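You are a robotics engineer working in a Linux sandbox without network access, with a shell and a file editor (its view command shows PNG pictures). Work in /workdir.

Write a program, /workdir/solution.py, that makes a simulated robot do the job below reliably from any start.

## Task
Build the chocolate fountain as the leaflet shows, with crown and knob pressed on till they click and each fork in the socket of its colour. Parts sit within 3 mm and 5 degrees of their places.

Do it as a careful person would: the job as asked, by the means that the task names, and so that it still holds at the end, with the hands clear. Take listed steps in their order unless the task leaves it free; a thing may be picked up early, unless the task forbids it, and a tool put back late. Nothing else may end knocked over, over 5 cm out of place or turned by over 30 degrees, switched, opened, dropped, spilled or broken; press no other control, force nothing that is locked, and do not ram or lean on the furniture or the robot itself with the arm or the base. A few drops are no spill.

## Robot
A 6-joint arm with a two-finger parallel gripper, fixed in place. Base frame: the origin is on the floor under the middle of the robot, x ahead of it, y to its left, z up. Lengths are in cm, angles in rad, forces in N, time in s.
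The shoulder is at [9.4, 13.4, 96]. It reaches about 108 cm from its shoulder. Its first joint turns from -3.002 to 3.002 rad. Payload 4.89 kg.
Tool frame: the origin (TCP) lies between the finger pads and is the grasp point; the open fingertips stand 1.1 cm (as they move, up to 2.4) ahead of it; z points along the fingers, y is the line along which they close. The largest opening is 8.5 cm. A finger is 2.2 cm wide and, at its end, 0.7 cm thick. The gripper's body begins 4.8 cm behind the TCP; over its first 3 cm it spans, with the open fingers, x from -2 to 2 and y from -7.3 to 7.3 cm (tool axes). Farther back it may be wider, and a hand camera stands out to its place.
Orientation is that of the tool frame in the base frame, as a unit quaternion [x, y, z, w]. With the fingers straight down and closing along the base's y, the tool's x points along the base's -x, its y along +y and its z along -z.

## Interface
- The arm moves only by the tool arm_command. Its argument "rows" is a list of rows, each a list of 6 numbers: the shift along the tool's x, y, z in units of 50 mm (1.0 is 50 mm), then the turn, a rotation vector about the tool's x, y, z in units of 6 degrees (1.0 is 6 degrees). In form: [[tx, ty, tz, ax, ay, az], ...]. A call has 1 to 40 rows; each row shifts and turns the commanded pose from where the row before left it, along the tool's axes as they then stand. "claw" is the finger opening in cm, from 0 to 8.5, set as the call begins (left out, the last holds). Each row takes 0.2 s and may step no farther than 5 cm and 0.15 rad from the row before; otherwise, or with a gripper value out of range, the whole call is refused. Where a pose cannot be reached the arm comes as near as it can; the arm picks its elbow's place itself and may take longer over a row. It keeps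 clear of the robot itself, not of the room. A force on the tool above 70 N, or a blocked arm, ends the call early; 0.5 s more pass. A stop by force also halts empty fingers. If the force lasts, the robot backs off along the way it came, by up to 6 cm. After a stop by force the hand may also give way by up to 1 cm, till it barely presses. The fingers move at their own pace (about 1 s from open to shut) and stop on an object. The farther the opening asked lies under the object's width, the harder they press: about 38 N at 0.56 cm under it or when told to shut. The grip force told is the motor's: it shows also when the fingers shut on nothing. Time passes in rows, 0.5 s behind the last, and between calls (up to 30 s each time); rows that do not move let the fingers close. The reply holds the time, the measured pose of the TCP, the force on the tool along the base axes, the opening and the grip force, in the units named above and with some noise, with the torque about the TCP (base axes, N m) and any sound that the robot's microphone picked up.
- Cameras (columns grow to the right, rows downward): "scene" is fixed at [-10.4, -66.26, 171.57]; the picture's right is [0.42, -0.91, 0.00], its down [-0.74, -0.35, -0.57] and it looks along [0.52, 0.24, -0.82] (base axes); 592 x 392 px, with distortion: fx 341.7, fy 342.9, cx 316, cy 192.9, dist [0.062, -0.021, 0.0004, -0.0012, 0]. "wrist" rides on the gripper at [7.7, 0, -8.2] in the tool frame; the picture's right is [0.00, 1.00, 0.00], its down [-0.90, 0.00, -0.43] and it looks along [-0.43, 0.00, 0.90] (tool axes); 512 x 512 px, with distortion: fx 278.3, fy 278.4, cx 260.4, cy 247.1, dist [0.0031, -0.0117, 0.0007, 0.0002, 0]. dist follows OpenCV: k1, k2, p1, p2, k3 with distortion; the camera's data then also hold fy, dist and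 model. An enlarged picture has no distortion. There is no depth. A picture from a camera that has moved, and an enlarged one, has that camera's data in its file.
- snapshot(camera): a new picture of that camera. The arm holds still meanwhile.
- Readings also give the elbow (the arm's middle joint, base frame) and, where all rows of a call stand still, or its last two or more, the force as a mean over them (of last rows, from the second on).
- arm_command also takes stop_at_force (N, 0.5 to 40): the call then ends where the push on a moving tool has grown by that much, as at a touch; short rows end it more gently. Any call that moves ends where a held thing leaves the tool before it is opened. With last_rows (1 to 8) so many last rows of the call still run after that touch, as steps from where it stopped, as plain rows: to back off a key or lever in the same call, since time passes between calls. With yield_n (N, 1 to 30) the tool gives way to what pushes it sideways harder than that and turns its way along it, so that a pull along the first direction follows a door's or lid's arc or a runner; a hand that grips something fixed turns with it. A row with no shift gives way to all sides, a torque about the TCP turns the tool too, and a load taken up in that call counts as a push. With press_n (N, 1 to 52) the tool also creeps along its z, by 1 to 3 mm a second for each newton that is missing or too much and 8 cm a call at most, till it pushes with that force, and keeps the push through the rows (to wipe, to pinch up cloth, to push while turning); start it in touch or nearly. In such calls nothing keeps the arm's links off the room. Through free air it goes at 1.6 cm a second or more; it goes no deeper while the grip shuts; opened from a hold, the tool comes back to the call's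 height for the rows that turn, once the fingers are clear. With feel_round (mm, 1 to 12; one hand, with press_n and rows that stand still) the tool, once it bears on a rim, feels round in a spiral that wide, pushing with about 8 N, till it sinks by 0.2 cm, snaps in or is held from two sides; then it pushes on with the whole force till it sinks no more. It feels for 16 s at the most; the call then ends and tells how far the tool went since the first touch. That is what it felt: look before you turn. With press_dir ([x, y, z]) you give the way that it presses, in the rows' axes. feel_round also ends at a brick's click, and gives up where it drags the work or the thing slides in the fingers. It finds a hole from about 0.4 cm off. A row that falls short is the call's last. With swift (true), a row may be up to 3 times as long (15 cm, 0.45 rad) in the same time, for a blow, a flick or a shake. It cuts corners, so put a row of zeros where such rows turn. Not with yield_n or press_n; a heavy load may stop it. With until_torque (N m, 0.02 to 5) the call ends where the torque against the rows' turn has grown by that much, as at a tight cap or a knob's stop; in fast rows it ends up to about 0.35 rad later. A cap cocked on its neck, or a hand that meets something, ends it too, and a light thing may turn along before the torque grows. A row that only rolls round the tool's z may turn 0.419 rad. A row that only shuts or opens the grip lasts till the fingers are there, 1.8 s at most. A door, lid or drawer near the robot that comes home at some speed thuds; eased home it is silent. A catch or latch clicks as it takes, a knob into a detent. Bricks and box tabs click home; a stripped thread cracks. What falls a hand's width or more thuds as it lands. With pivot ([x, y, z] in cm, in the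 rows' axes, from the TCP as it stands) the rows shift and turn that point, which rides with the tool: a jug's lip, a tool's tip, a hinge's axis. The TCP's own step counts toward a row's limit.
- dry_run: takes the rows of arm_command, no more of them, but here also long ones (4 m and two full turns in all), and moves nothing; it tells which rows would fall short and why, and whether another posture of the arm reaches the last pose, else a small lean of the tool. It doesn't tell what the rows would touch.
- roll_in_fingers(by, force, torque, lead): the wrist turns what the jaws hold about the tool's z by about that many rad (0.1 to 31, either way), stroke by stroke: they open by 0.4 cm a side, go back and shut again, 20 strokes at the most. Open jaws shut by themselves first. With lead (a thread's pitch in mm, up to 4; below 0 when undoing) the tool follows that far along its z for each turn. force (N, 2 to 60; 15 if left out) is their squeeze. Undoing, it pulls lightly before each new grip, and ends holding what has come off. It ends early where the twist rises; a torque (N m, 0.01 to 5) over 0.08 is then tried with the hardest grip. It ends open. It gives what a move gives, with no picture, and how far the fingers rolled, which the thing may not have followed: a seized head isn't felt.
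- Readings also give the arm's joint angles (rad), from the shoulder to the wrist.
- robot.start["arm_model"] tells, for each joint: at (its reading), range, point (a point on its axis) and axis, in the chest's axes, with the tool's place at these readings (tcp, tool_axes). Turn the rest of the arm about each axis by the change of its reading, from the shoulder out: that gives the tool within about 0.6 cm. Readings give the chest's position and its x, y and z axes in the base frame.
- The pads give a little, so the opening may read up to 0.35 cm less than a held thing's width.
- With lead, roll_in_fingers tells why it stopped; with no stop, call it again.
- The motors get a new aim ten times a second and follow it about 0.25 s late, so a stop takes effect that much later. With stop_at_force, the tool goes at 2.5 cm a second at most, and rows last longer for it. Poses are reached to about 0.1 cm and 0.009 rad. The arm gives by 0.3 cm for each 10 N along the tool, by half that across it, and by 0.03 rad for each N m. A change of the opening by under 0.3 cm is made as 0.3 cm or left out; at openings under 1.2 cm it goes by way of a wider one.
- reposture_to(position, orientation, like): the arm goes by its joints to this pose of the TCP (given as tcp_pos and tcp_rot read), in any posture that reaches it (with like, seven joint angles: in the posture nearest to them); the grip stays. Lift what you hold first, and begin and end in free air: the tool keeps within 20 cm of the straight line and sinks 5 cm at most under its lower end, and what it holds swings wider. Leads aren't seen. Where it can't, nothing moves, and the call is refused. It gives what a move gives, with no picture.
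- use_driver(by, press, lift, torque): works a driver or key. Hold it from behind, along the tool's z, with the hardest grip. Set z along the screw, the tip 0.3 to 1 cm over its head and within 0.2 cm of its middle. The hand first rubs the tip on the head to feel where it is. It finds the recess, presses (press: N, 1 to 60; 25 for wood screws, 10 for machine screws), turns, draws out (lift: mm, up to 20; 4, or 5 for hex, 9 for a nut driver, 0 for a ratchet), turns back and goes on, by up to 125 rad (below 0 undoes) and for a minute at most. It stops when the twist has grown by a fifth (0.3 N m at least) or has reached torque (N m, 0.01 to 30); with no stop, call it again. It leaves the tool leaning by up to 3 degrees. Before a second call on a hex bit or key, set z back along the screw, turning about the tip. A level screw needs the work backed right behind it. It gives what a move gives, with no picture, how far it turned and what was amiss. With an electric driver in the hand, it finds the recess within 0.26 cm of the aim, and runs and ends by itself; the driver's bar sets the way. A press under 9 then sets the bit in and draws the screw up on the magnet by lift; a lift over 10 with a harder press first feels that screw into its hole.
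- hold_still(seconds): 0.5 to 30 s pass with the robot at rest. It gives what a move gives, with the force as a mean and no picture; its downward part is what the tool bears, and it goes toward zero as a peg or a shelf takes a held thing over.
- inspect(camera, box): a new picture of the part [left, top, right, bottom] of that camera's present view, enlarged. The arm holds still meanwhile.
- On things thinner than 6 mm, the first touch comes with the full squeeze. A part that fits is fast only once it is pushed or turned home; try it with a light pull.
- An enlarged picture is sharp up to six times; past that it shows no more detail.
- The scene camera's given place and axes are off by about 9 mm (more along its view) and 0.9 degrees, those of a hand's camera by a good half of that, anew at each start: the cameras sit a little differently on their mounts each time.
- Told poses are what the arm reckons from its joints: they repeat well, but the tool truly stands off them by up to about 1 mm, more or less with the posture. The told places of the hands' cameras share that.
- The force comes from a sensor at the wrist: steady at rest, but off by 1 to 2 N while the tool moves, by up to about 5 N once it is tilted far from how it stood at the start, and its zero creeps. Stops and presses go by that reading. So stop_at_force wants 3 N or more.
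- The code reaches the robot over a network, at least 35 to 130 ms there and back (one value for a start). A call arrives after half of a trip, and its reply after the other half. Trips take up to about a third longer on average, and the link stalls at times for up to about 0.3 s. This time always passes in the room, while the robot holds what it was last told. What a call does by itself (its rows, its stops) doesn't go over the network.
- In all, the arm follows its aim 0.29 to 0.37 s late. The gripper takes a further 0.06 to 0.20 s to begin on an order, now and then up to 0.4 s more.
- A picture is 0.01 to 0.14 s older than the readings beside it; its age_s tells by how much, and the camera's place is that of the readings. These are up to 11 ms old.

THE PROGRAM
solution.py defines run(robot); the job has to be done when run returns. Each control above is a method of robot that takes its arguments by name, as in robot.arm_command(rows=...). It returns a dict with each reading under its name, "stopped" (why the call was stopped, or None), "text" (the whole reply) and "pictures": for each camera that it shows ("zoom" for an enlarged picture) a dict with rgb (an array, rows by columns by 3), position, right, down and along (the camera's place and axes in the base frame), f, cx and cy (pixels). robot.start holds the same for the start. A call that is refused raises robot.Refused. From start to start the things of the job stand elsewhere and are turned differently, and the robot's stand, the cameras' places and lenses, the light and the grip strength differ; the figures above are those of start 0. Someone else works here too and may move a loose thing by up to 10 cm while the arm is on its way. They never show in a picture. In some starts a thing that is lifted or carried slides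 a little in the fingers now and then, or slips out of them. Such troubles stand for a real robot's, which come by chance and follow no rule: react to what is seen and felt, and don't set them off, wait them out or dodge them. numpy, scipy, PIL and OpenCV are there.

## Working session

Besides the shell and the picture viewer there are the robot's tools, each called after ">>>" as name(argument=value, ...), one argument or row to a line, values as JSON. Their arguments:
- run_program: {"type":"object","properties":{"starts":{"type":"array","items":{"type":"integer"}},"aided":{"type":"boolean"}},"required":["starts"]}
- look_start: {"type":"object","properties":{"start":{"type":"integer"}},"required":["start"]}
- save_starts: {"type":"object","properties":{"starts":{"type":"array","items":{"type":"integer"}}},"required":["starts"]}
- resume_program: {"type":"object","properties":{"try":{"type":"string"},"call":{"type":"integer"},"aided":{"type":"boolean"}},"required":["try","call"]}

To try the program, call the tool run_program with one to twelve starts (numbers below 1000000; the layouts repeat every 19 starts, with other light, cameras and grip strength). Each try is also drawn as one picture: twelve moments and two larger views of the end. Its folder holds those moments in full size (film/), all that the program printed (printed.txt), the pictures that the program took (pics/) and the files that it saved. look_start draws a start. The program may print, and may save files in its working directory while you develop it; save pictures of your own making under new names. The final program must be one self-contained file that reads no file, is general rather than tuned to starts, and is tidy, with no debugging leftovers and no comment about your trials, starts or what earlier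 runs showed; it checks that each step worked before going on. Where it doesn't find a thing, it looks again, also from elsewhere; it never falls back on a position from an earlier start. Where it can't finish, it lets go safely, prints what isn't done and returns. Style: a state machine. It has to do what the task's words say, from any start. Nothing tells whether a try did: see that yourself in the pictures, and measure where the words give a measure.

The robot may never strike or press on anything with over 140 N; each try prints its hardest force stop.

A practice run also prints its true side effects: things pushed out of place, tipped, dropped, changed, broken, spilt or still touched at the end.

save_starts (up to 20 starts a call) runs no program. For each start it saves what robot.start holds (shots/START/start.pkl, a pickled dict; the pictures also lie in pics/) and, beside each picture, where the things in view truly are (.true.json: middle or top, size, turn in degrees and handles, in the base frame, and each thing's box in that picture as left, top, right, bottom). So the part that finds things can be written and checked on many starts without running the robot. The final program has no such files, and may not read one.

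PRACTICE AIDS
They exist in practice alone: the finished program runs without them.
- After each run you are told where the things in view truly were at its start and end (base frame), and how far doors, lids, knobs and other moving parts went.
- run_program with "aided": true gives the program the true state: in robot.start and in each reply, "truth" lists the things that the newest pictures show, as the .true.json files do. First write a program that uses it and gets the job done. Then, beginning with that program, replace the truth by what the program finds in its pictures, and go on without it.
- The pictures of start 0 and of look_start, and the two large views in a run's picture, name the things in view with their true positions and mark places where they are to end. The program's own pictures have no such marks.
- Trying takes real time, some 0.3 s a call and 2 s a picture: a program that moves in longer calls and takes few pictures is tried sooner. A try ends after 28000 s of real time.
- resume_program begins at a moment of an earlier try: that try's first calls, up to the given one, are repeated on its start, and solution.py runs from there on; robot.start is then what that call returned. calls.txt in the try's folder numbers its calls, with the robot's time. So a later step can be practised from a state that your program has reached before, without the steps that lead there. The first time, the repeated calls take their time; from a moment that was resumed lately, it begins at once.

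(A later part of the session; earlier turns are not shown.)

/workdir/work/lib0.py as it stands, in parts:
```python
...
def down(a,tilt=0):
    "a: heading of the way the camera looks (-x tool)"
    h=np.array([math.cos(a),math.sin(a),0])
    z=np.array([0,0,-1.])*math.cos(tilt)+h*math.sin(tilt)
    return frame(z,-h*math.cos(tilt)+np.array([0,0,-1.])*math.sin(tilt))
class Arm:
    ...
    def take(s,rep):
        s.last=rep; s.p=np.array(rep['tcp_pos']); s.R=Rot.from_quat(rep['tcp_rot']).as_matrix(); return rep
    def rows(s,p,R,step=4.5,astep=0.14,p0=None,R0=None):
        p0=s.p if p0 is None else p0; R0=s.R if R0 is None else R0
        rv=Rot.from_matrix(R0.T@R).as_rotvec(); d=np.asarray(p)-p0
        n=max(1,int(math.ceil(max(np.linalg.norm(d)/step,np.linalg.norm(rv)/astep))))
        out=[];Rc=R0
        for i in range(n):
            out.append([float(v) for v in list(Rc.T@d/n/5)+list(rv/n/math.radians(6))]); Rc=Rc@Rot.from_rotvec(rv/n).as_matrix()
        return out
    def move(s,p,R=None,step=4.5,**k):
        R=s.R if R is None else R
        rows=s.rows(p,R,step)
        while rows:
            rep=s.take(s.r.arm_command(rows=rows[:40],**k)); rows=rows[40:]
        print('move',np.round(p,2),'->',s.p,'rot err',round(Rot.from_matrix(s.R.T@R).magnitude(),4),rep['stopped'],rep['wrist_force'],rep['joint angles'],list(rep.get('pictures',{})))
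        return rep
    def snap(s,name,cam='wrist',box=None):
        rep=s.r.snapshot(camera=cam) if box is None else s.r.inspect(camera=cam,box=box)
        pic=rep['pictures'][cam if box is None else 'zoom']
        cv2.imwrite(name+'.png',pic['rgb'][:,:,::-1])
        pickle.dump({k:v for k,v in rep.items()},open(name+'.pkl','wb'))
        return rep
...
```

```bash
cd /workdir; cat > work/geo.py <<'E'
import pickle,glob,numpy as np,cv2
from scipy.optimize import least_squares
from scipy.spatial.transform import Rotation as Rot
from scipy.ndimage import map_coordinates, maximum_filter
class V:
    def __init__(s,f,he):
        d=pickle.load(open(f,'rb'))['pictures']; p=d.get('zoom') or d.get('wrist') or d['scene']
        s.name=f; s.p=p; s.R0=np.column_stack([p['right'],p['down'],p['along']]); s.T0=np.array(p['position']); s.set(he)
        s.rgb=p['rgb']; s.im=cv2.GaussianBlur(np.sqrt(p['rgb'].astype(np.float32)+4),(0,0),0.8)
        s.gx=cv2.Sobel(s.im,cv2.CV_32F,1,0)/8; s.gy=cv2.Sobel(s.im,cv2.CV_32F,0,1)/8
    def set(s,he):
        s.R=s.R0@Rot.from_rotvec(he[3:6]).as_matrix(); s.T=s.T0+s.R0@he[:3]
    def proj(s,P):
        c=(P-s.T)@s.R; p=s.p
        return np.stack([p['cx']+p['f']*c[...,0]/c[...,2],p['cy']+p['f']*c[...,1]/c[...,2]],-1)
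def samp(im,uv):
    sh=uv.shape[:-1]; u=uv.reshape(-1,2).astype(np.float32); n=len(u); pad=(-n)%1000
    u=np.vstack([u,np.zeros((pad,2),np.float32)]).reshape(-1,1000,2)
    return cv2.remap(im,u[...,0],u[...,1],cv2.INTER_LINEAR).reshape(-1,3)[:n].reshape(sh+(3,))
def hough(views,xy,rs,zs):
    a=np.linspace(0,2*np.pi,72,endpoint=False); H=np.zeros((len(views),len(zs),len(rs)))
    for k,v in enumerate(views):
        for i,z in enumerate(zs):
            P=np.stack([xy[0]+rs[:,None]*np.cos(a),xy[1]+rs[:,None]*np.sin(a),np.full((len(rs),72),z)],-1)
            uv=v.proj(P); t=np.roll(uv,-1,1)-np.roll(uv,1,1); t/=np.linalg.norm(t,axis=-1,keepdims=True)
            gx,gy=samp(v.gx,uv),samp(v.gy,uv)
            gn=np.linalg.norm(gx*t[...,1:2]-gy*t[...,0:1],axis=-1); gt=np.linalg.norm(gx*t[...,0:1]+gy*t[...,1:2],axis=-1)
            H[k,i]=np.sqrt(np.maximum(gn-2*gt,0)).mean(1)
    return H
E
cat > work/geo1.py <<'E'
import sys; sys.path.insert(0,'work')
from geo import *
he=np.load('work/he1.npy')
c,s=np.cos(np.radians(135)),np.sin(np.radians(135))
parts={'basin':((70.3,-30.1),8.2,4),'column':((33.3,-37.4),2.6,15),'largetier':((40.9,-71.8),6.2,3),'mediumtier':((89.8,-26.2),5,3),'smalltier':((62.9,-7.7),4,3),'crown':((78.7,0.3),2.8,3),'speedknob':((69.3,3.3),1.5,2.5),'auger':((35.4,-52.6),3,14)}
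for n,(xy,rm,zm) in parts.items():
    vs=[V(f'runs/005_start1/{n}{k}.pkl',he) for k in range(3)]
    rs=np.arange(0.3,rm,0.025); zs=74+np.arange(-0.3,zm,0.04)
    H=hough(vs,xy,rs,zs).mean(0)
    pk=np.argwhere((H==maximum_filter(H,7)))
    pk=sorted(pk,key=lambda p:-H[tuple(p)])[:9]
    print(n,' '.join(f'({rs[j]:.2f},{zs[i]-74:.2f}:{H[i,j]:.2f})' for i,j in pk))
v=V('runs/005_start1/base0.pkl',he)
for uv,z in [((201,261),81),((331,79),80),((405,152),80),((407,365),80),((334,437),80),((400,258),77)]:
    d=v.R@np.array([(uv[0]-v.p['cx'])/v.p['f'],(uv[1]-v.p['cy'])/v.p['f'],1]); print(v.T+d*(z-v.T[2])/d[2])
E
python3 work/geo1.py
```

```text
basin (7.83,3.46:0.80) (7.90,3.22:0.76) (1.25,0.22:0.64) (6.10,0.18:0.48) (7.73,1.54:0.42) (7.43,1.78:0.41) (7.83,1.46:0.41) (7.40,3.82:0.39) (7.95,1.46:0.39)
column (1.30,14.10:1.22) (1.58,14.14:0.82) (1.55,13.94:0.81) (1.48,10.62:0.69) (1.38,12.62:0.67) (1.38,12.26:0.65) (1.25,14.98:0.65) (1.45,10.94:0.64) (1.28,14.74:0.61)
largetier (2.18,2.50:0.75) (5.70,0.62:0.46) (2.28,1.18:0.46) (5.93,-0.02:0.46) (2.10,1.34:0.45) (2.53,0.98:0.45) (2.15,2.14:0.43) (2.63,2.54:0.39) (2.38,2.30:0.36)
mediumtier (2.03,2.50:0.43) (1.88,2.46:0.40) (2.15,2.30:0.38) (2.08,1.22:0.36) (1.70,2.30:0.33) (4.68,0.02:0.31) (4.80,0.26:0.29) (4.80,0.46:0.29) (1.45,2.06:0.28)
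smalltier (1.55,2.38:0.52) (1.80,1.22:0.51) (1.63,1.30:0.44) (1.93,2.66:0.42) (1.95,2.30:0.40) (2.28,1.66:0.37) (2.03,1.46:0.37) (3.65,-0.14:0.35) (1.58,1.90:0.34)
crown (2.33,2.18:0.54) (2.40,1.22:0.52) (1.28,1.10:0.49) (2.45,-0.06:0.47) (2.65,2.18:0.46) (2.35,1.90:0.44) (2.33,2.38:0.43) (2.75,0.86:0.43) (2.55,1.98:0.41)
speedknob (1.10,1.66:0.58) (1.13,-0.10:0.52) (1.33,0.06:0.43) (1.08,1.02:0.31) (1.10,0.58:0.30) (1.28,1.18:0.24) (1.08,2.46:0.23) (1.30,0.78:0.22) (1.30,0.58:0.22)
auger (0.43,13.26:0.58) (1.10,12.82:0.53) (1.13,11.18:0.46) (2.80,2.34:0.45) (1.08,13.58:0.44) (1.13,12.30:0.42) (1.05,13.98:0.42) (1.13,11.90:0.39) (1.18,9.58:0.38)
[ 48.08161042 -44.59988538  81.        ]
[ 46.38234052 -33.91215763  80.        ]
[ 51.4464733  -33.91902714  80.        ]
[ 58.79146726 -41.29429924  80.        ]
[ 58.67942959 -46.30471659  80.        ]
[ 55.49930202 -37.2372959   77.        ]
```

```bash
cd /workdir; cat >> work/geo.py <<'E'
def circ(xy,r,z,a):
    return np.stack([xy[0]+r*np.cos(a),xy[1]+r*np.sin(a),np.full(len(a),74+z)],-1)
def edges(v,P,P2,w):
    uv=v.proj(P); t=v.proj(P2)-uv; t/=np.linalg.norm(t,axis=1,keepdims=True); n=np.c_[t[:,1],-t[:,0]]
    d=np.arange(-w-0.5,w+0.6,0.5); q=uv[:,None]+d[None,:,None]*n[:,None]
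    g=np.linalg.norm(samp(v.gx,q)*n[:,None,:1]+samp(v.gy,q)*n[:,None,1:],axis=-1)
    pk=(g[:,1:-1]>g[:,:-2])&(g[:,1:-1]>=g[:,2:]); sc=g[:,1:-1]*pk*np.exp(-(d[1:-1]/w)**2)
    k=sc.argmax(1)+1; i=np.arange(len(k)); a,b,c=g[i,k-1],g[i,k],g[i,k+1]
    off=d[k]+0.25*(a-c)/np.minimum(a-2*b+c,-1e-9)
    ok=(sc.max(1)>0.12)&(uv>5).all(1)&(uv[:,0]<v.rgb.shape[1]-5)&(uv[:,1]<v.rgb.shape[0]-5)
    return ok,uv+off[:,None]*n,n
E
cat > work/geo2.py <<'E'
import sys; sys.path.insert(0,'work')
from geo import *
he=np.load('work/he1.npy')
parts={'basin':((70.3,-30.1),[(1.25,.2),(7.9,3.3),(7.65,3.35)]),'column':((33.3,-37.4),[(1.28,14.15),(1.56,14.1)]),
'largetier':((40.9,-71.8),[(2.16,2.5),(2.58,2.5)]),'mediumtier':((89.8,-26.2),[(1.9,2.5),(2.33,2.5)]),'smalltier':((62.9,-7.7),[(1.66,2.5),(2.08,2.5)]),'crown':((78.7,0.3),[(2.5,2.2),(2.2,2.2)]),
'base':((48.08,-44.6),[(5.6,5)]),'base ':((46.38,-33.91),[(.9,6),(.5,6)]),'base  ':((51.45,-33.92),[(.9,6),(.5,6)]),'base   ':((58.79,-41.29),[(.9,6),(.5,6)]),'base    ':((58.68,-46.3),[(.9,6),(.5,6)])}
def grid(vs,xy,cs,rng=0.4):
    best=None;a=np.linspace(0,6.283,60,endpoint=False)
    out=[]
    for v in vs:
        P=np.vstack([circ(xy,r,z,a) for r,z in cs]);P2=np.vstack([circ(xy,r,z,a+.01) for r,z in cs])
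        uv=v.proj(P); t=v.proj(P2)-uv; t/=np.linalg.norm(t,axis=1,keepdims=True); n=np.c_[t[:,1],-t[:,0]]
        D=np.stack(np.meshgrid(np.arange(-14,15),np.arange(-14,15)),-1).reshape(-1,2)
        q=uv[None]+D[:,None]
        g=np.sqrt(np.linalg.norm(samp(v.gx,q)*n[None,:,:1]+samp(v.gy,q)*n[None,:,1:],axis=-1)).mean(1)
        out.append(D[g.argmax()])
    return out
views={n:[V(f'runs/005_start1/{n.strip()}{k}.pkl',he) for k in range(3)] for n in parts}
a=np.linspace(0,6.283,90,endpoint=False)
names=list(parts); x=list(he); idx={}
for n in names:
    idx[n]=len(x); x+=list(parts[n][0])+[q for c in parts[n][1] for q in c]
vn=sorted({v.name for n in names for v in views[n]}); vi=len(x); x=np.array(x+[0]*(3*len(vn)),float)
def setv(x):
    for n in names:
        for v in views[n]:
            v.set(x[:6]); k=vi+3*vn.index(v.name); v.T=v.T+x[k:k+3]
for it,w in enumerate([4,3,3,2,2,1.5]):
    setv(x); obs=[]
    for n in names:
        i=idx[n]; cs=x[i+2:i+2+2*len(parts[n][1])].reshape(-1,2)
        sh=grid(views[n],x[i:i+2],cs) if it==0 else [np.zeros(2)]*3
        for v,s in zip(views[n],sh):
            v.p=dict(v.p); v.p['cx']+=s[0]; v.p['cy']+=s[1]
            for j,(r,z) in enumerate(cs):
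                ok,q,nn=edges(v,circ(x[i:i+2],r,z,a),circ(x[i:i+2],r,z,a+.01),w)
                obs.append((n,v,j,a[ok],q[ok],nn[ok]))
            v.p['cx']-=s[0]; v.p['cy']-=s[1]
    def res(x):
        setv(x); out=[]
        for n,v,j,aa,q,nn in obs:
            i=idx[n]; out.append(((v.proj(circ(x[i:i+2],x[i+2+2*j],x[i+3+2*j],aa))-q)*nn).sum(1))
        return np.r_[np.concatenate(out),x[vi:]/0.03*2]
    x=least_squares(res,x,loss='soft_l1',f_scale=0.5,max_nfev=12).x; print(it,np.median(abs(res(x))))
print(np.round(x[:3],3),np.round(np.degrees(x[3:6]),3))
for n in names: print(n,np.round(x[idx[n]:idx[n]+2+2*len(parts[n][1])],3))
print(np.round(x[vi:].reshape(-1,3),3).tolist())
np.save('work/he2.npy',x[:6])
setv(x); ims=[]
for n in names[:7]:
    for v in views[n][1:]:
        im=v.rgb[:,:,::-1].copy()
        for m in ([n] if n!='base' else names[6:]):
          i=idx[m]
          for j in range(len(parts[m][1])):
            for p in v.proj(circ(x[i:i+2],x[i+2+2*j],x[i+3+2*j],a[::3])): cv2.circle(im,(int(p[0]*16),int(p[1]*16)),16,(0,0,255),-1,cv2.LINE_AA,4)
        ims.append(cv2.resize(im,(400,400)))
ims+=[ims[0]*0]*2
cv2.imwrite('work/t1.png',np.vstack([np.hstack(ims[i:i+4]) for i in range(0,16,4)]))
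E
time python3 work/geo2.py
```

```text
0 0.894899009152107
1 0.26711511568572127
2 0.22392711361414638
3 0.20913185534680281
4 0.20833266704909642
5 0.19670624070977397
[-0.403 -0.08   0.171] [ 0.22   0.756 -0.168]
basin [ 70.213 -29.975   1.316   0.284   7.888   3.223   7.644   3.364]
column [ 33.403 -37.4     1.3    14.027   1.579  14.039]
largetier [ 40.923 -71.767   2.173   2.467   2.589   2.467]
mediumtier [ 89.723 -26.063   1.925   2.531   2.342   2.532]
smalltier [62.837 -7.595  1.672  2.52   2.094  2.515]
crown [78.645  0.368  2.599  2.151  2.284  2.157]
base [ 48.051 -44.622   5.711   4.756]
base  [ 46.359 -33.891   0.947   5.92    0.443   5.787]
base   [ 51.461 -33.902   0.941   5.912   0.43    5.796]
base    [ 58.781 -41.286   0.955   5.943   0.438   5.809]
base     [ 58.797 -46.382   0.94    5.905   0.424   5.8  ]
[[0.016, 0.009, -0.043], [-0.001, -0.008, 0.002], [-0.008, -0.0, 0.008], [-0.001, 0.0, 0.016], [-0.003, -0.001, -0.011], [0.004, 0.001, -0.001], [0.156, -0.0, -0.036], [-0.105, -0.012, 0.113], [-0.0, 0.013, -0.0], [-0.04, 0.004, 0.652], [0.005, 0.002, -0.048], [0.003, -0.009, -0.0], [0.007, 0.026, -0.004], [-0.003, -0.006, 0.009], [-0.002, -0.003, -0.002], [-0.0, 0.003, 0.001], [0.007, -0.0, -0.0], [-0.006, -0.003, -0.001], [-0.002, -0.025, -0.001], [-0.006, 0.003, -0.01], [0.015, 0.005, 0.024]]
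real	0m22.574s
user	0m27.846s
sys	0m0.649s
```

View /workdir/work/t1.png

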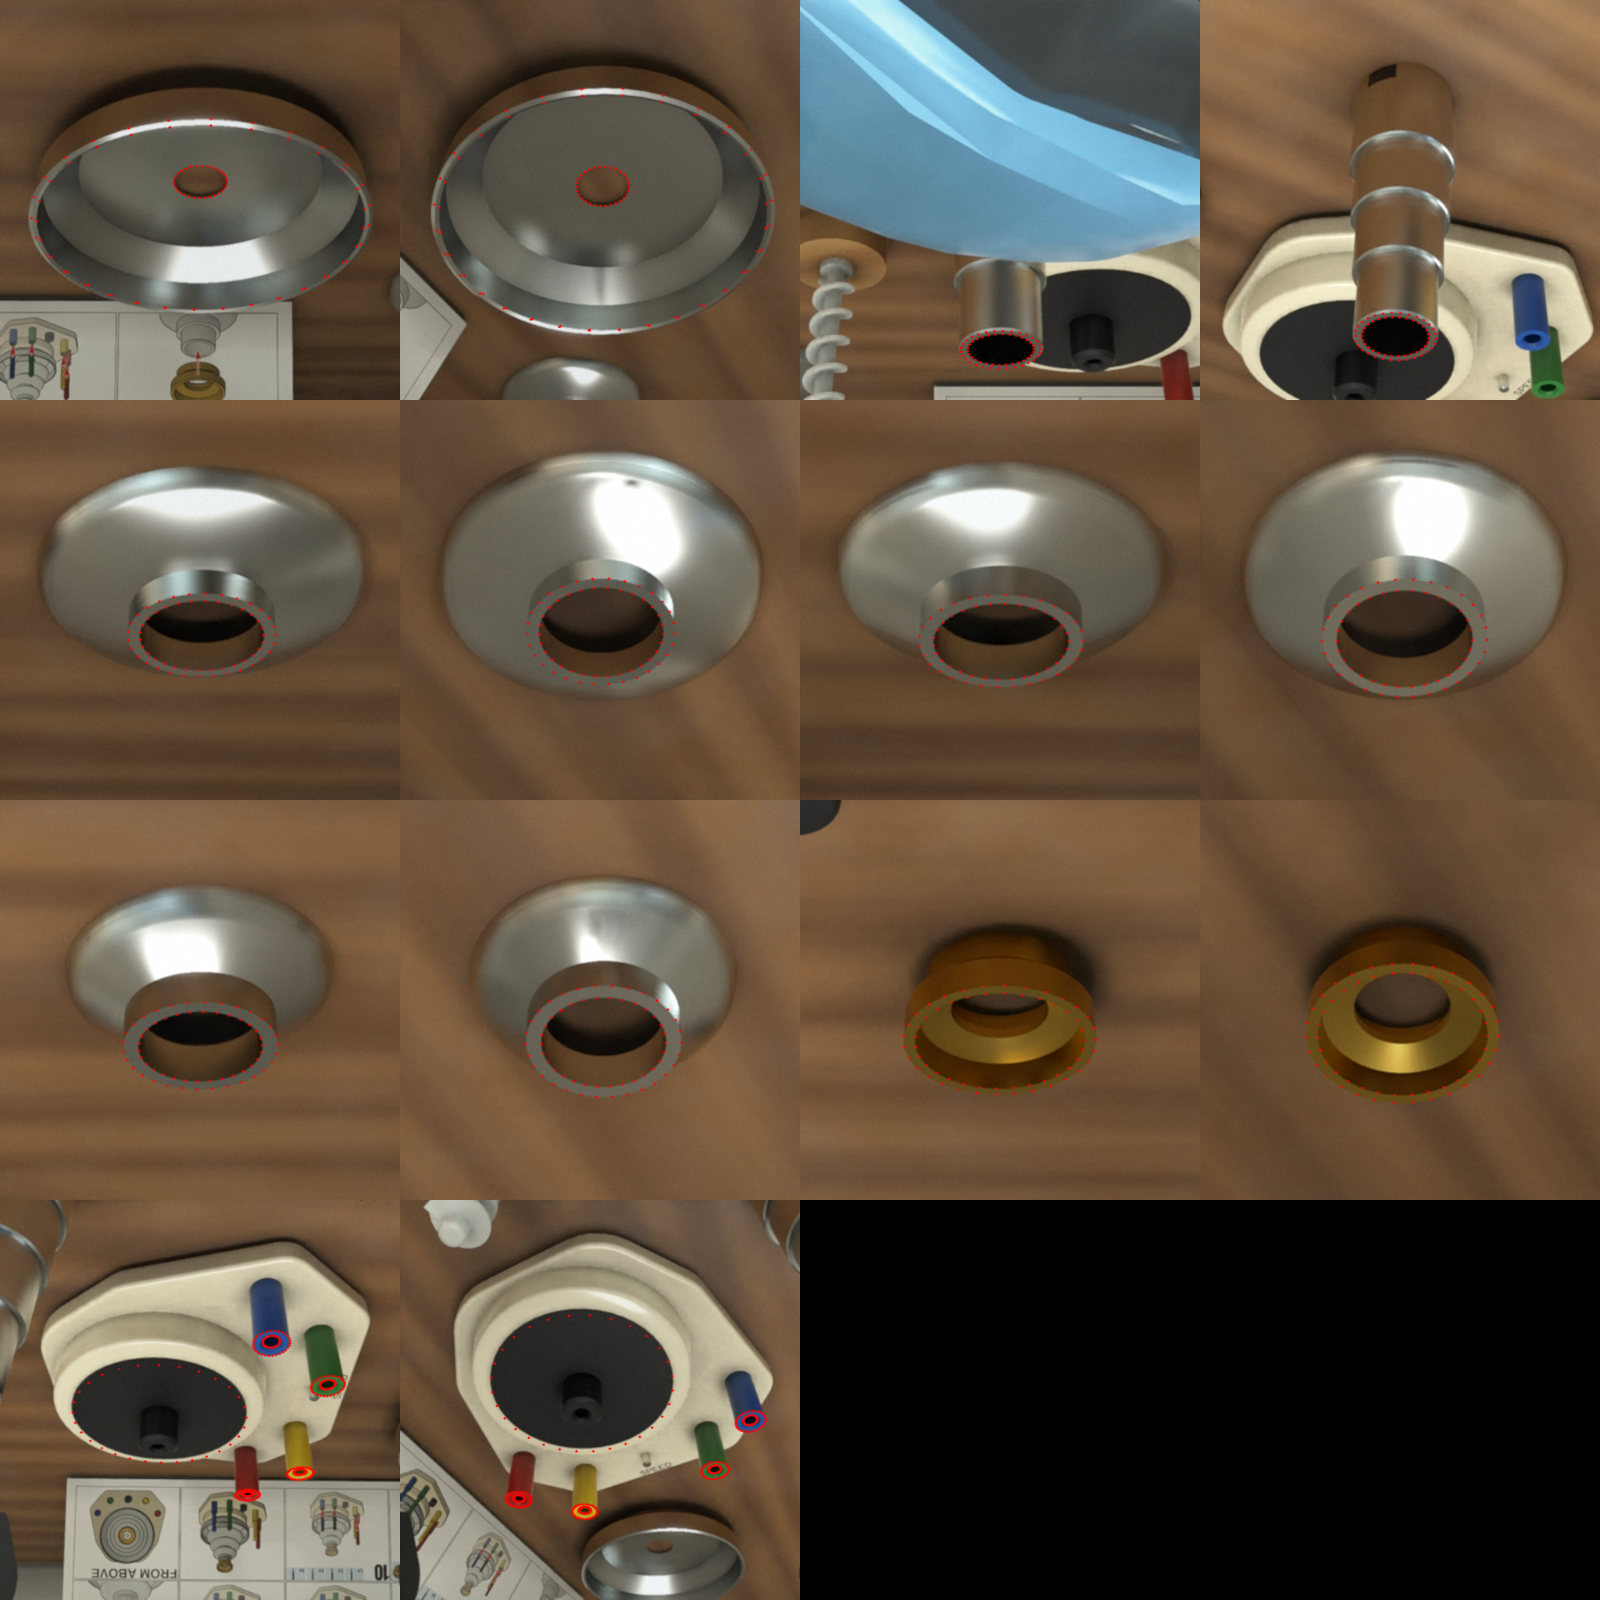

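```bash
cd /workdir; cat > work/geo3.py <<'E'
import sys; sys.path.insert(0,'work')
from geo import *
he=np.load('work/he2.npy')
parts={'basin':((70.213,-29.975),8.2,4),'base':((48.05,-44.62),7.5,7.5),'base ':((55.6,-37.1),0.8,4.5),'base  ':((46.359,-33.891),1.2,6.5),'column':((33.403,-37.4),2.6,15),'largetier':((40.923,-71.767),6.2,3),'mediumtier':((89.723,-26.063),5,3),'smalltier':((62.837,-7.595),4,3),'crown':((78.645,0.368),2.8,3),'speedknob':((69.27,3.4),1.5,2.5),'auger':((35.4,-52.6),3,14)}
for n,(xy,rm,zm) in parts.items():
    vs=[V(f'runs/005_start1/{n.strip()}{k}.pkl',he) for k in range(3)]
    rs=np.arange(0.2,rm,0.025); zs=74+np.arange(-0.1,zm,0.04)
    H=hough(vs,xy,rs,zs).mean(0)
    pk=np.argwhere((H==maximum_filter(H,7)))
    pk=sorted(pk,key=lambda p:-H[tuple(p)])[:12]
    print(n,' '.join(f'({rs[j]:.2f},{zs[i]-74:.2f}:{H[i,j]:.2f})' for i,j in pk))
# profile views: warp the oblique pictures onto the vertical plane through the axis
def prof(n,k,xy,rm,z0,z1,s):
    v=V(f'runs/005_start1/{n}{k}.pkl',he); d=np.array(xy)-v.T[:2]; d/=np.linalg.norm(d); e=np.array([d[1],-d[0]])
    r,z=np.meshgrid(np.arange(-rm,rm,1/s),np.arange(z1,z0,-1/s))
    uv=v.proj(np.stack([xy[0]+r*e[0],xy[1]+r*e[1],74+z],-1)).astype(np.float32)
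    im=cv2.remap(v.rgb[:,:,::-1].copy(),uv[...,0],uv[...,1],cv2.INTER_CUBIC); im=(255*(im/255.)**0.7).astype(np.uint8)
    for zz in range(int(np.ceil(z0)),int(z1)+1):
        y=int((z1-zz)*s); cv2.line(im,(0,y),(25,y),(0,255,255)); cv2.line(im,(im.shape[1]-25,y),(im.shape[1],y),(0,255,255)); cv2.putText(im,str(zz),(0,y-2),0,0.4,(0,255,255))
        for rr in range(-int(rm),int(rm)+1): cv2.circle(im,(int((rr+rm)*s),y),1,(0,0,255),-1)
    return im
cv2.imwrite('work/t1.png',np.hstack([prof('column',2,(33.403,-37.4),3,-2,16,55),prof('auger',1,(35.4,-52.6),3,-2,16,55),prof('base',1,(48.05,-44.62),3,-2,16,55),prof('base',2,(55.6,-37.1),3,-2,16,55)]))
E
python3 work/geo3.py
```

```text
basin (1.32,0.30:1.22) (8.00,3.38:0.98) (7.65,3.34:0.91) (7.80,3.50:0.88) (6.00,0.30:0.82) (7.87,3.22:0.78) (7.55,1.74:0.72) (7.72,3.06:0.66) (7.57,3.66:0.65) (1.17,3.38:0.61) (7.70,1.30:0.61) (1.25,1.86:0.59)
base (5.80,4.34:1.61) (0.57,6.94:0.88) (0.40,6.78:0.80) (6.97,3.98:0.73) (0.55,7.34:0.70) (1.07,7.34:0.58) (1.20,6.58:0.57) (1.10,7.02:0.57) (1.30,6.70:0.54) (1.25,4.42:0.54) (5.50,5.86:0.52) (1.25,7.06:0.52)
base  (0.23,2.38:0.52) (0.30,2.78:0.42) (0.52,1.82:0.26) (0.25,1.78:0.24) (0.47,3.38:0.22) (0.70,1.90:0.22) (0.60,0.98:0.20) (0.67,1.26:0.18) (0.77,3.22:0.18) (0.77,4.42:0.17) (0.20,0.66:0.14) (0.72,2.58:0.14)
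base   (0.45,5.78:1.31) (0.92,5.94:0.97) (0.90,1.90:0.77) (0.25,5.22:0.32) (0.92,4.50:0.29) (0.92,4.22:0.28) (0.77,0.10:0.27) (0.52,0.34:0.26) (0.72,0.78:0.25) (0.82,0.42:0.24) (0.92,2.74:0.23) (0.97,0.90:0.22)
column (1.30,13.98:1.12) (1.77,3.90:0.71) (1.75,4.30:0.67) (1.60,7.22:0.63) (1.72,4.94:0.62) (1.82,2.54:0.62) (1.72,4.62:0.62) (1.70,5.22:0.61) (1.87,1.66:0.60) (1.65,6.14:0.60) (1.85,2.18:0.60) (1.80,3.22:0.60)
largetier (2.17,2.46:1.21) (2.60,2.46:0.57) (2.12,1.30:0.54) (5.70,0.54:0.50) (5.85,0.10:0.48) (6.00,0.02:0.46) (2.55,0.90:0.46) (2.57,1.42:0.44) (2.37,2.26:0.35) (2.60,2.10:0.34) (2.02,0.42:0.33) (2.50,-0.02:0.32)
mediumtier (1.92,2.54:1.22) (2.32,2.54:0.62) (1.97,1.26:0.54) (2.10,2.78:0.41) (2.35,1.54:0.40) (4.70,0.50:0.38) (4.77,0.22:0.36) (1.50,1.86:0.28) (1.27,1.78:0.23) (1.10,1.90:0.21) (2.67,2.06:0.20) (1.25,2.02:0.20)
smalltier (1.67,2.50:1.27) (2.10,2.50:0.88) (1.75,1.22:0.82) (2.15,1.58:0.72) (1.65,2.86:0.64) (1.70,2.02:0.62) (2.07,2.86:0.57) (2.12,2.02:0.55) (2.12,2.22:0.55) (1.72,1.62:0.53) (3.75,0.30:0.48) (1.82,0.06:0.48)
crown (2.30,2.18:0.80) (2.60,2.18:0.71) (1.32,1.10:0.67) (2.47,-0.10:0.61) (2.35,1.26:0.60) (2.72,0.82:0.53) (2.77,0.34:0.52) (2.75,0.62:0.51) (2.17,1.42:0.51) (2.67,1.38:0.51) (2.70,1.06:0.47) (2.62,1.82:0.44)
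speedknob (1.10,1.70:0.71) (1.25,0.02:0.59) (1.15,0.26:0.35) (1.10,1.10:0.34) (1.12,0.58:0.34) (1.22,1.18:0.31) (1.25,0.78:0.30) (1.22,2.46:0.20) (0.35,0.82:0.17) (0.23,0.90:0.17) (0.60,1.26:0.17) (0.23,1.10:0.12)
auger (0.40,13.26:0.72) (2.80,2.26:0.67) (1.15,11.14:0.60) (1.10,12.82:0.58) (1.10,12.46:0.54) (1.12,12.22:0.54) (1.17,10.54:0.52) (1.20,9.58:0.52) (1.12,11.98:0.51) (1.20,10.18:0.50) (1.27,7.74:0.45) (1.07,13.50:0.44)
```

View /workdir/work/t1.png

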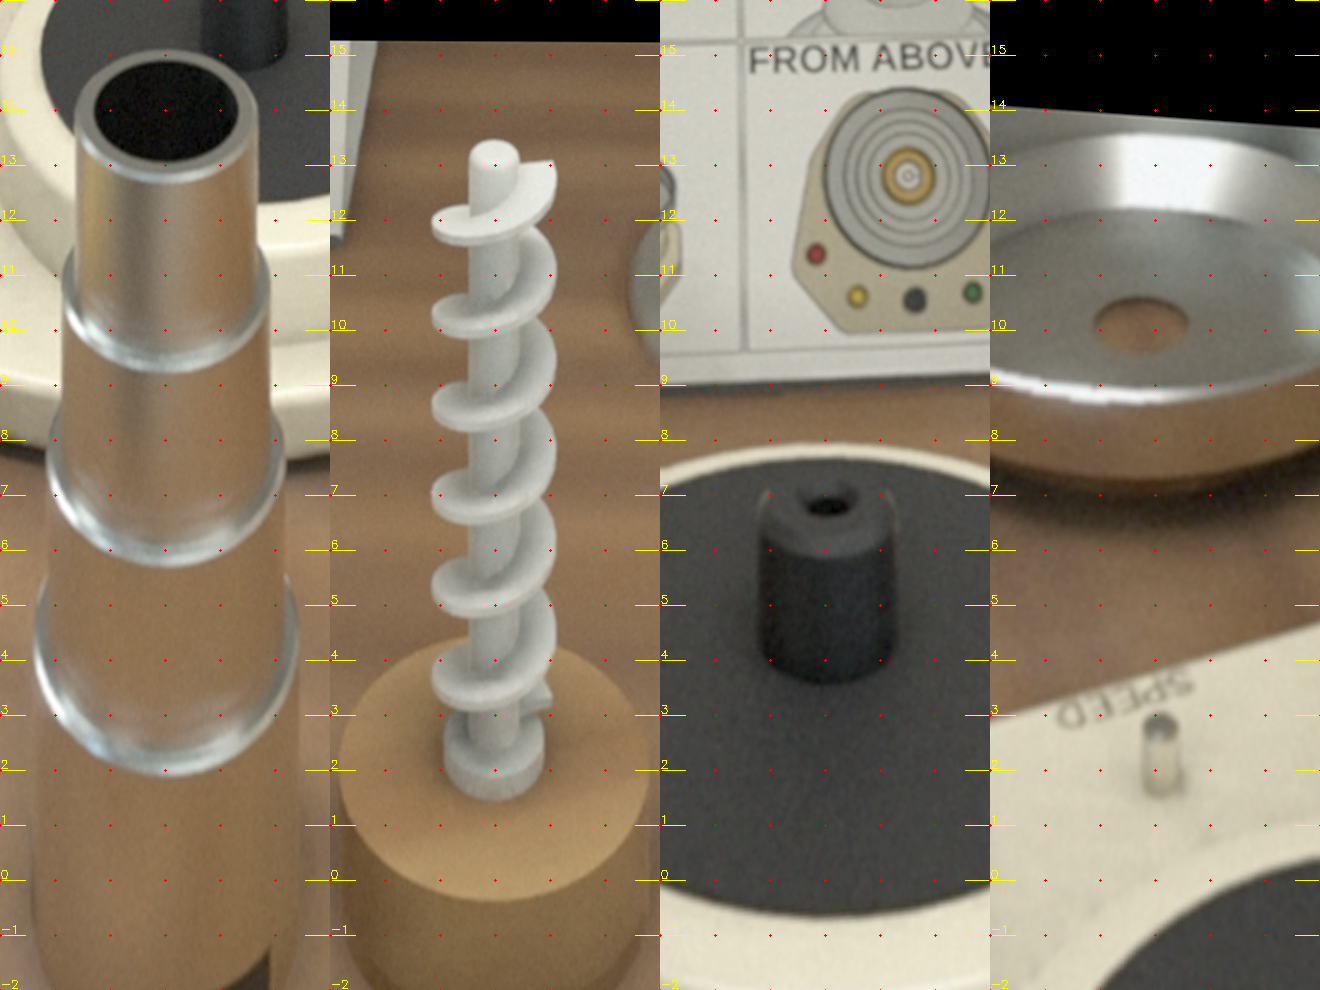

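```bash
cd /workdir; cat work/lib0.py > solution.py; cat >> solution.py <<'E'
def run(robot):
    A=Arm(robot)
    R=down(-0.8)
    def camR():
        pic=robot.snapshot(camera='wrist')['pictures']['wrist']
        return pic
    def show(tag,p):
        print(tag,np.round(A.p-p,3),np.round(Rot.from_matrix(R.T@A.R).as_rotvec(),4),A.last['t'],A.last['wrist_force'],A.last['width'],A.last['stopped'])
    p=np.array([70,-12,90.])
    A.move(p,R); show('first',p)
    for i in range(2):
        A.take(robot.hold_still(seconds=0.5)); show('hold',p)
    for i in range(3):
        A.take(robot.arm_command(rows=[[0]*6])); show('zero',p)
    for i in range(5):
        A.take(robot.arm_command(rows=A.rows(p,R))); show('fix',p)
    for i in range(4):
        A.take(robot.arm_command(rows=[[0.01,0,0,0,0,0]])); show('step .5mm x',p)
    for i in range(4):
        A.take(robot.arm_command(rows=[[0,0,0.2,0,0,0]])); show('step 1cm z',p)
    for w in (8.5,6,5.2,4,3,2.2,1.2,0):
        p=np.array([72,-12,77.5])
        A.take(robot.arm_command(rows=A.rows(p,R)+[[0]*6]*3,claw=w))
        A.take(robot.arm_command(rows=[[0,0,0.03,0,0,0]]*22,stop_at_force=4)); show(f'touch {w}',np.array([72,-12,74]))
        if w==0: print(A.last['text'])
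        A.take(robot.hold_still(seconds=0.5)); show('  hold',np.array([72,-12,74]))
    for k,(hd,w) in enumerate([(-1.3,8.5),(0.27,2.2)]):
        A.move([40,-20,110],down(hd),claw=w)
        sc=robot.start['pictures']['scene']; uv,z=proj(sc,A.p+[0,0,7])
        print(uv)
        A.snap(f'hand{k}',cam='scene',box=[int(uv[0]-100),int(uv[1]-100),int(uv[0]+100),int(uv[1]+100)])
E
```

```text
(no output)
```

>>> run_program(
  starts=[1],
)

```text
start 1: the program crashed; ended at 68 s after 45 calls; force stops 0; side effects: none; picture: runs/006_start1/film.png
truly, at the start (base frame, cm): fountain base middle [50.0, -42.8, 77.5], turned 135.0 degrees; fountain basin middle [70.3, -30.1, 75.7], turned -146.0 degrees; auger middle [35.4, -52.6, 81.0], turned -118.0 degrees; fountain column middle [33.3, -37.4, 81.1], turned 40.0 degrees; large tier middle [40.9, -71.8, 75.2], turned 33.0 degrees; medium tier middle [89.8, -26.2, 75.2], turned 46.0 degrees; small tier middle [62.9, -7.7, 75.2], turned -120.0 degrees; green dipping fork middle [50.5, -14.7, 76.0], turned -136.0 degrees; red dipping fork middle [47.6, -17.5, 76.0], turned -136.0 degrees; blue dipping fork middle [44.7, -20.3, 76.0], turned -136.0 degrees; yellow dipping fork middle [41.8, -23.2, 76.0], turned -136.0 degrees; fountain crown middle [78.7, 0.3, 75.1], turned -165.0 degrees; speed knob middle [69.3, 3.3, 74.9], turned -68.0 degrees; fork rest middle [46.3, -19.1, 74.9], turned -136.0 degrees
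truly, at the end (base frame, cm): fountain base middle [50.0, -42.8, 77.5], turned 135.0 degrees; fountain basin middle [70.3, -30.1, 75.7], turned -146.0 degrees; auger middle [35.4, -52.6, 81.0], turned -118.0 degrees; fountain column middle [33.3, -37.4, 81.1], turned 40.0 degrees; large tier middle [40.9, -71.8, 75.2], turned 33.0 degrees; medium tier middle [89.8, -26.2, 75.2], turned 46.0 degrees; small tier middle [62.9, -7.7, 75.2], turned -120.0 degrees; green dipping fork middle [50.5, -14.7, 76.0], turned -136.0 degrees; red dipping fork middle [47.6, -17.5, 76.0], turned -136.0 degrees; blue dipping fork middle [44.7, -20.3, 76.0], turned -136.0 degrees; yellow dipping fork middle [41.8, -23.2, 76.0], turned -136.0 degrees; fountain crown middle [78.7, 0.3, 75.1], turned -165.0 degrees; speed knob middle [69.3, 3.3, 74.9], turned -68.0 degrees; fork rest middle [46.3, -19.1, 74.9], turned -136.0 degrees
: the force on the tool changed by as much as was asked; the commanded pose now lies on the row's line, as far along as the tool got
  hold [ 0.05 -0.01  2.45] [0.0045 0.0003 0.0011] 54.0 [0.5, 0.0, 0.3] 2.25 None
touch 1.2 [-0.03  0.06  2.5 ] [-0.0021  0.0052 -0.007 ] 58.1 [0.1, 0.3, 0.7] 1.24 stopped in row 10: the force on the tool changed by as much as was asked; the commanded pose now lies on the row's line, as far along as the tool got
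  hold [-0.02  0.06  2.5 ] [-0.0021  0.0052 -0.007 ] 59.2 [0.2, 0.0, 0.5] 1.24 None
touch 0 [ 0.03 -0.06  2.48] [ 0.0037 -0.0016  0.0011] 63.3 [0.3, -0.4, 0.0] 0.0 stopped in row 9: the force on the tool changed by as much as was asked; the commanded pose now lies on the row's line, as far along as the tool got
t: 63.3
tcp_pos: [72.03, -12.06, 76.48]
tcp_rot: [0.39, 0.921, -0.002, 0.0]
wrist_force: [0.3, -0.4, 0.0]
moment: [0.02, 0.03, 0.03]
width: 0.0
finger_force: 21.4
joint angles: [-0.38, 0.714, 0.0, 1.634, 2.347, 1.574, 0.421]
elbow: [32.1, -9.69, 128.1]
joints allow a turn about the tool's z of: [2.618, -3.491]
chest position: [0.01, -0.0, 96.0]
chest axes: [[1.0, 0.0, 0.0], [0.0, 1.0, 0.0], [0.0, 0.0, 1.0]]
stopped in row 9: the force on the tool changed by as much as was asked; the commanded pose now lies on the row's line, as far along as the tool got
  hold [ 0.03 -0.06  2.48] [ 0.0037 -0.0016  0.0011] 64.4 [0.1, -0.4, 0.0] 0.0 None
move [ 40 -20 110] -> [ 39.76 -19.89 109.78] rot err 0.0113 None [0.3, 0.3, -0.4] [-0.888, -0.3, 0.0, 1.939, 1.646, 1.56, 0.412] []
[233.37503417  66.41870421]
Traceback (most recent call last):
  File "solution.py", line 83, in run
    A.snap(f'hand{k}',cam='scene',box=[int(uv[0]-100),int(uv[1]-100),int(uv[0]+100),int(uv[1]+100)])
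    ~~~~~~^^^^^^^^^^^^^^^^^^^^^^^^^^^^^^^^^^^^^^^^^^^^^^^^^^^^^^^^^^^^^^^^^^^^^^^^^^^^^^^^^^^^^^^^^^
  File "solution.py", line 33, in snap
    rep=s.r.snapshot(camera=cam) if box is None else s.r.inspect(camera=cam,box=box)
                                                     ~~~~~~~~~~~^^^^^^^^^^^^^^^^^^^^
Refused: -33 is not a number from 0 to 392
```

```bash
cd /workdir; cut -c1-130 runs/006_start1/printed.txt | head -36
```

```text
move [ 70. -12.  90.] -> [ 70.05 -12.05  90.07] rot err 0.0036 None [0.4, -0.2, -0.2] [-0.393, 0.482, 0.0, 1.607, 2.089, 1.571, 0.
first [ 0.05 -0.05  0.07] [-0.0008 -0.0018  0.003 ] 2.0 [0.4, -0.2, -0.2] 8.53 None
hold [ 0.05 -0.05  0.07] [0.     0.     0.0011] 3.1 [0.6, -0.3, 0.0] 8.53 None
hold [ 0.05 -0.05  0.07] [0.     0.     0.0011] 4.3 [0.2, -0.5, 0.0] 8.53 None
zero [ 0.05 -0.05  0.07] [0.     0.     0.0011] 5.2 [0.5, -0.3, 0.0] 8.53 None
zero [ 0.05 -0.05  0.07] [0.     0.     0.0011] 6.1 [0.7, -0.3, -0.1] 8.53 None
zero [ 0.05 -0.05  0.07] [0.     0.     0.0011] 7.1 [0.6, -0.5, 0.0] 8.53 None
fix [-0.08  0.05 -0.04] [0.     0.     0.0011] 8.0 [0.2, -0.6, -0.3] 8.53 None
fix [ 0.05 -0.06 -0.02] [0.     0.     0.0011] 8.9 [-0.2, -0.6, 0.1] 8.53 None
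fix [0.04 0.07 0.08] [0.     0.     0.0011] 9.9 [0.1, -0.4, 0.1] 8.53 None
fix [-0.04 -0.07 -0.03] [0.     0.     0.0011] 10.8 [0.1, 0.1, 0.0] 8.53 None
fix [-0.05  0.04 -0.02] [ 0.      0.     -0.0078] 11.8 [0.4, -0.2, -0.4] 8.53 None
step .5mm x [-0.05  0.04 -0.02] [ 0.      0.     -0.0078] 12.7 [0.5, -0.4, -0.6] 8.53 None
step .5mm x [-0.08  0.15 -0.03] [ 0.      0.     -0.0078] 13.7 [0.1, -0.3, -0.4] 8.53 None
step .5mm x [-0.07  0.15 -0.03] [ 0.      0.     -0.0078] 14.6 [0.5, 0.0, -0.5] 8.53 None
step .5mm x [-0.18  0.11 -0.05] [ 0.      0.     -0.0078] 15.5 [0.5, -0.2, -0.2] 8.53 None
step 1cm z [-0.19  0.25 -0.99] [ 0.      0.     -0.0078] 16.5 [0.5, 0.0, 0.3] 8.53 None
step 1cm z [-0.16  0.24 -2.02] [ 0.      0.     -0.0078] 17.4 [0.1, -0.1, 0.1] 8.53 None
step 1cm z [-0.16  0.22 -2.96] [ 0.      0.     -0.0078] 18.4 [0.4, -0.4, -0.2] 8.53 None
step 1cm z [-0.18  0.26 -4.  ] [ 0.      0.     -0.0078] 19.3 [0.6, 0.0, 0.2] 8.53 None
touch 8.5 [ 0.1  -0.04  1.13] [-0.0008 -0.0018  0.0011] 25.5 [0.2, -0.1, 0.8] 8.53 stopped in row 19: the force on the tool change
  hold [ 0.1  -0.04  1.13] [-0.0008 -0.0018  0.0011] 26.6 [0.3, 0.0, 0.2] 8.53 None
touch 6 [-0.06 -0.01  1.95] [-0.0008 -0.0018  0.0011] 31.3 [0.0, 0.2, 0.4] 6.05 stopped in row 12: the force on the tool changed b
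  hold [-0.06 -0.02  1.95] [-0.0008 -0.0018  0.0011] 32.4 [0.1, -0.3, 0.1] 6.05 None
touch 5.2 [ 0.   -0.02  2.1 ] [-0.0008 -0.0018  0.0011] 36.9 [0.0, -0.4, 0.2] 5.25 stopped in row 12: the force on the tool change
  hold [ 0.   -0.03  2.1 ] [-0.0008 -0.0018  0.0011] 38.0 [0.0, 0.0, 0.3] 5.25 None
touch 4 [-0.01  0.01  2.31] [-0.0006  0.0089  0.0011] 42.4 [0.7, -0.1, 0.0] 4.03 stopped in row 11: the force on the tool changed 
  hold [-0.01  0.01  2.31] [-0.0006  0.0089  0.0011] 43.6 [0.7, 0.0, -0.1] 4.03 None
touch 3 [0.   0.   2.44] [ 0.0003 -0.0045  0.0011] 47.6 [0.1, -0.4, 0.3] 3.04 stopped in row 9: the force on the tool changed by a
  hold [0.   0.   2.44] [-0.0016 -0.0037  0.0011] 48.8 [-0.1, -0.5, 0.3] 3.04 None
touch 2.2 [ 0.05 -0.01  2.45] [0.0045 0.0003 0.0011] 52.8 [0.5, 0.2, 0.0] 2.25 stopped in row 9: the force on the tool changed by 
  hold [ 0.05 -0.01  2.45] [0.0045 0.0003 0.0011] 54.0 [0.5, 0.0, 0.3] 2.25 None
touch 1.2 [-0.03  0.06  2.5 ] [-0.0021  0.0052 -0.007 ] 58.1 [0.1, 0.3, 0.7] 1.24 stopped in row 10: the force on the tool changed
  hold [-0.02  0.06  2.5 ] [-0.0021  0.0052 -0.007 ] 59.2 [0.2, 0.0, 0.5] 1.24 None
touch 0 [ 0.03 -0.06  2.48] [ 0.0037 -0.0016  0.0011] 63.3 [0.3, -0.4, 0.0] 0.0 stopped in row 9: the force on the tool changed by
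t: 63.3
```

```bash
cd /workdir; cat work/lib0.py > solution.py; cat >> solution.py <<'E'
def run(robot):
    A=Arm(robot)
    R=down(-0.8)
    p=np.array([70,-12,90.])
    A.move(p,R)
    c=np.zeros(3)
    def show(tag):
        print(tag,np.round(c,3),np.round(A.p-p-c,3),np.round(Rot.from_matrix(R.T@A.R).as_rotvec(),3),A.last['joint angles'])
    for ax in range(3):
        for i in range(12):
            d=np.eye(3)[ax]*0.025; c+=d
            A.take(robot.arm_command(rows=[[float(v) for v in R.T@d/5]+[0,0,0]])); show('xyz'[ax])
    for i in range(10):
        A.take(robot.arm_command(rows=[[0,0,0,0,0.002/math.radians(6),0]])); show('ry')
    A.take(robot.arm_command(rows=[[0,0,0,0,-0.02/math.radians(6),0]])); show('back')
    for i in range(4):
        A.take(robot.arm_command(rows=[[0,0,-0.2,0,0,0],[0,0,0,0,0,0],[0,0,0.2,0,0,0]])); show('updown')
    for k,(hd,w) in enumerate([(-1.7,8.5),(-0.13,2.2)]):
        A.move([50,-28,98],down(hd),claw=w)
        sc=robot.start['pictures']['scene']; uv,z=proj(sc,A.p+[0,0,7])
        print(uv)
        A.snap(f'hand{k}',cam='scene',box=[int(uv[0]-90),max(0,int(uv[1]-90)),int(uv[0]+90),int(uv[1]+90)])
E
```

```text
(no output)
```

>>> run_program(
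  starts=[7],
)

```text
start 7: the program ran to its end; ended at 56 s after 56 calls; force stops 0; side effects: none; picture: runs/007_start7/film.png
truly, at the start (base frame, cm): fountain base middle [38.7, -40.1, 77.5], turned -164.0 degrees; fountain basin middle [73.5, -24.1, 75.7], turned 138.0 degrees; auger middle [17.4, -58.1, 81.0], turned -138.0 degrees; fountain column middle [10.6, -67.6, 81.1], turned 24.0 degrees; large tier middle [28.8, -68.2, 75.2], turned 115.0 degrees; medium tier middle [90.2, -15.0, 75.2], turned 159.0 degrees; small tier middle [62.2, 1.2, 75.2], turned 44.0 degrees; green dipping fork middle [60.8, -14.5, 76.0], turned -140.0 degrees; red dipping fork middle [57.8, -17.1, 76.0], turned -140.0 degrees; blue dipping fork middle [54.8, -19.7, 76.0], turned -140.0 degrees; yellow dipping fork middle [51.6, -22.4, 76.0], turned -140.0 degrees; fountain crown middle [75.6, 4.7, 75.1], turned -35.0 degrees; speed knob middle [93.5, -2.9, 74.9], turned -173.0 degrees; auger stand middle [17.4, -58.1, 75.2], turned -138.0 degrees
truly, at the end (base frame, cm): fountain base middle [38.7, -40.1, 77.5], turned -164.0 degrees; fountain basin middle [73.5, -24.1, 75.7], turned 138.0 degrees; auger middle [17.4, -58.1, 81.0], turned -138.0 degrees; fountain column middle [10.6, -67.6, 81.1], turned 24.0 degrees; large tier middle [28.8, -68.2, 75.2], turned 115.0 degrees; medium tier middle [90.2, -15.0, 75.2], turned 159.0 degrees; small tier middle [62.2, 1.2, 75.2], turned 44.0 degrees; green dipping fork middle [60.8, -14.5, 76.0], turned -140.0 degrees; red dipping fork middle [57.8, -17.1, 76.0], turned -140.0 degrees; blue dipping fork middle [54.8, -19.7, 76.0], turned -140.0 degrees; yellow dipping fork middle [51.6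, -22.4, 76.0], turned -140.0 degrees; fountain crown middle [75.6, 4.7, 75.1], turned -35.0 degrees; speed knob middle [93.5, -2.9, 74.9], turned -173.0 degrees; fork rest middle [56.4, -18.6, 74.9], turned -140.0 degrees; leaflet middle [60.5, -55.9, 87.3], turned -137.0 degrees
2] [-0.02 -0.03 -0.06] [-0.001  0.003 -0.003] [-0.387, 0.485, 0.0, 1.599, 2.084, 1.569, 0.41]
z [0.3   0.3   0.225] [-0.02  -0.03  -0.085] [-0.001  0.003 -0.003] [-0.387, 0.485, 0.0, 1.599, 2.084, 1.569, 0.41]
z [0.3  0.3  0.25] [-0.03 -0.01 -0.03] [-0.001  0.003 -0.003] [-0.387, 0.483, 0.0, 1.599, 2.082, 1.569, 0.41]
z [0.3   0.3   0.275] [-0.03  -0.01  -0.055] [-0.001  0.003 -0.003] [-0.387, 0.483, 0.0, 1.599, 2.082, 1.569, 0.41]
z [0.3 0.3 0.3] [-0.03 -0.01 -0.08] [-0.001  0.003 -0.003] [-0.387, 0.483, 0.0, 1.599, 2.082, 1.569, 0.41]
ry [0.3 0.3 0.3] [-0.03 -0.01 -0.08] [-0.001  0.003 -0.003] [-0.387, 0.483, 0.0, 1.599, 2.082, 1.569, 0.41]
ry [0.3 0.3 0.3] [-0.03 -0.01 -0.08] [-0.001  0.003 -0.003] [-0.387, 0.483, 0.0, 1.599, 2.082, 1.569, 0.41]
ry [0.3 0.3 0.3] [-0.03 -0.01 -0.08] [-0.001  0.003 -0.003] [-0.387, 0.483, 0.0, 1.599, 2.082, 1.569, 0.41]
ry [0.3 0.3 0.3] [-0.01  0.08 -0.07] [ 0.005  0.007 -0.003] [-0.384, 0.487, 0.0, 1.59, 2.07, 1.573, 0.412]
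ry [0.3 0.3 0.3] [-0.    0.08 -0.07] [ 0.003  0.007 -0.003] [-0.386, 0.487, 0.0, 1.59, 2.07, 1.571, 0.412]
ry [0.3 0.3 0.3] [-0.    0.08 -0.07] [ 0.003  0.007 -0.003] [-0.386, 0.487, 0.0, 1.59, 2.07, 1.571, 0.412]
ry [0.3 0.3 0.3] [ 0.01  0.05 -0.05] [-0.003  0.014 -0.003] [-0.389, 0.487, 0.0, 1.588, 2.065, 1.564, 0.408]
ry [0.3 0.3 0.3] [-0.    0.05 -0.06] [-0.003  0.014 -0.003] [-0.387, 0.487, 0.0, 1.588, 2.065, 1.564, 0.408]
ry [0.3 0.3 0.3] [-0.    0.05 -0.05] [-0.003  0.014 -0.003] [-0.387, 0.487, 0.0, 1.588, 2.065, 1.564, 0.408]
ry [0.3 0.3 0.3] [ 0.02  0.06 -0.05] [ 0.004  0.02  -0.003] [-0.387, 0.49, 0.0, 1.581, 2.053, 1.567, 0.41]
back [0.3 0.3 0.3] [-0.01  0.07 -0.05] [-0.001  0.003 -0.003] [-0.386, 0.483, 0.0, 1.599, 2.082, 1.569, 0.41]
updown [0.3 0.3 0.3] [-0.    0.06 -0.03] [-0.001  0.003 -0.003] [-0.386, 0.483, 0.0, 1.599, 2.08, 1.569, 0.41]
updown [0.3 0.3 0.3] [-0.    0.08  0.02] [-0.001  0.003 -0.003] [-0.386, 0.483, 0.0, 1.597, 2.08, 1.569, 0.41]
updown [0.3 0.3 0.3] [-0.    0.08  0.02] [-0.001  0.003 -0.003] [-0.386, 0.483, 0.0, 1.597, 2.08, 1.569, 0.41]
updown [0.3 0.3 0.3] [-0.    0.08  0.02] [-0.001  0.003 -0.003] [-0.386, 0.483, 0.0, 1.597, 2.08, 1.569, 0.41]
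move [ 50 -28  98] -> [ 49.95 -27.97  97.95] rot err 0.0045 None [-0.6, 0.0, 0.0] [-0.829, 0.106, 0.0, 1.888, 1.998, 1.567, 0.873] []
[242.81679923  94.69377469]
move [ 50 -28  98] -> [ 49.93 -27.98  97.99] rot err 0.0075 None [-0.8, -0.4, 0.8] [-0.826, 0.11, 0.0, 1.883, 1.99, 1.574, -0.689] []
[242.84794238  94.5036272 ]
```

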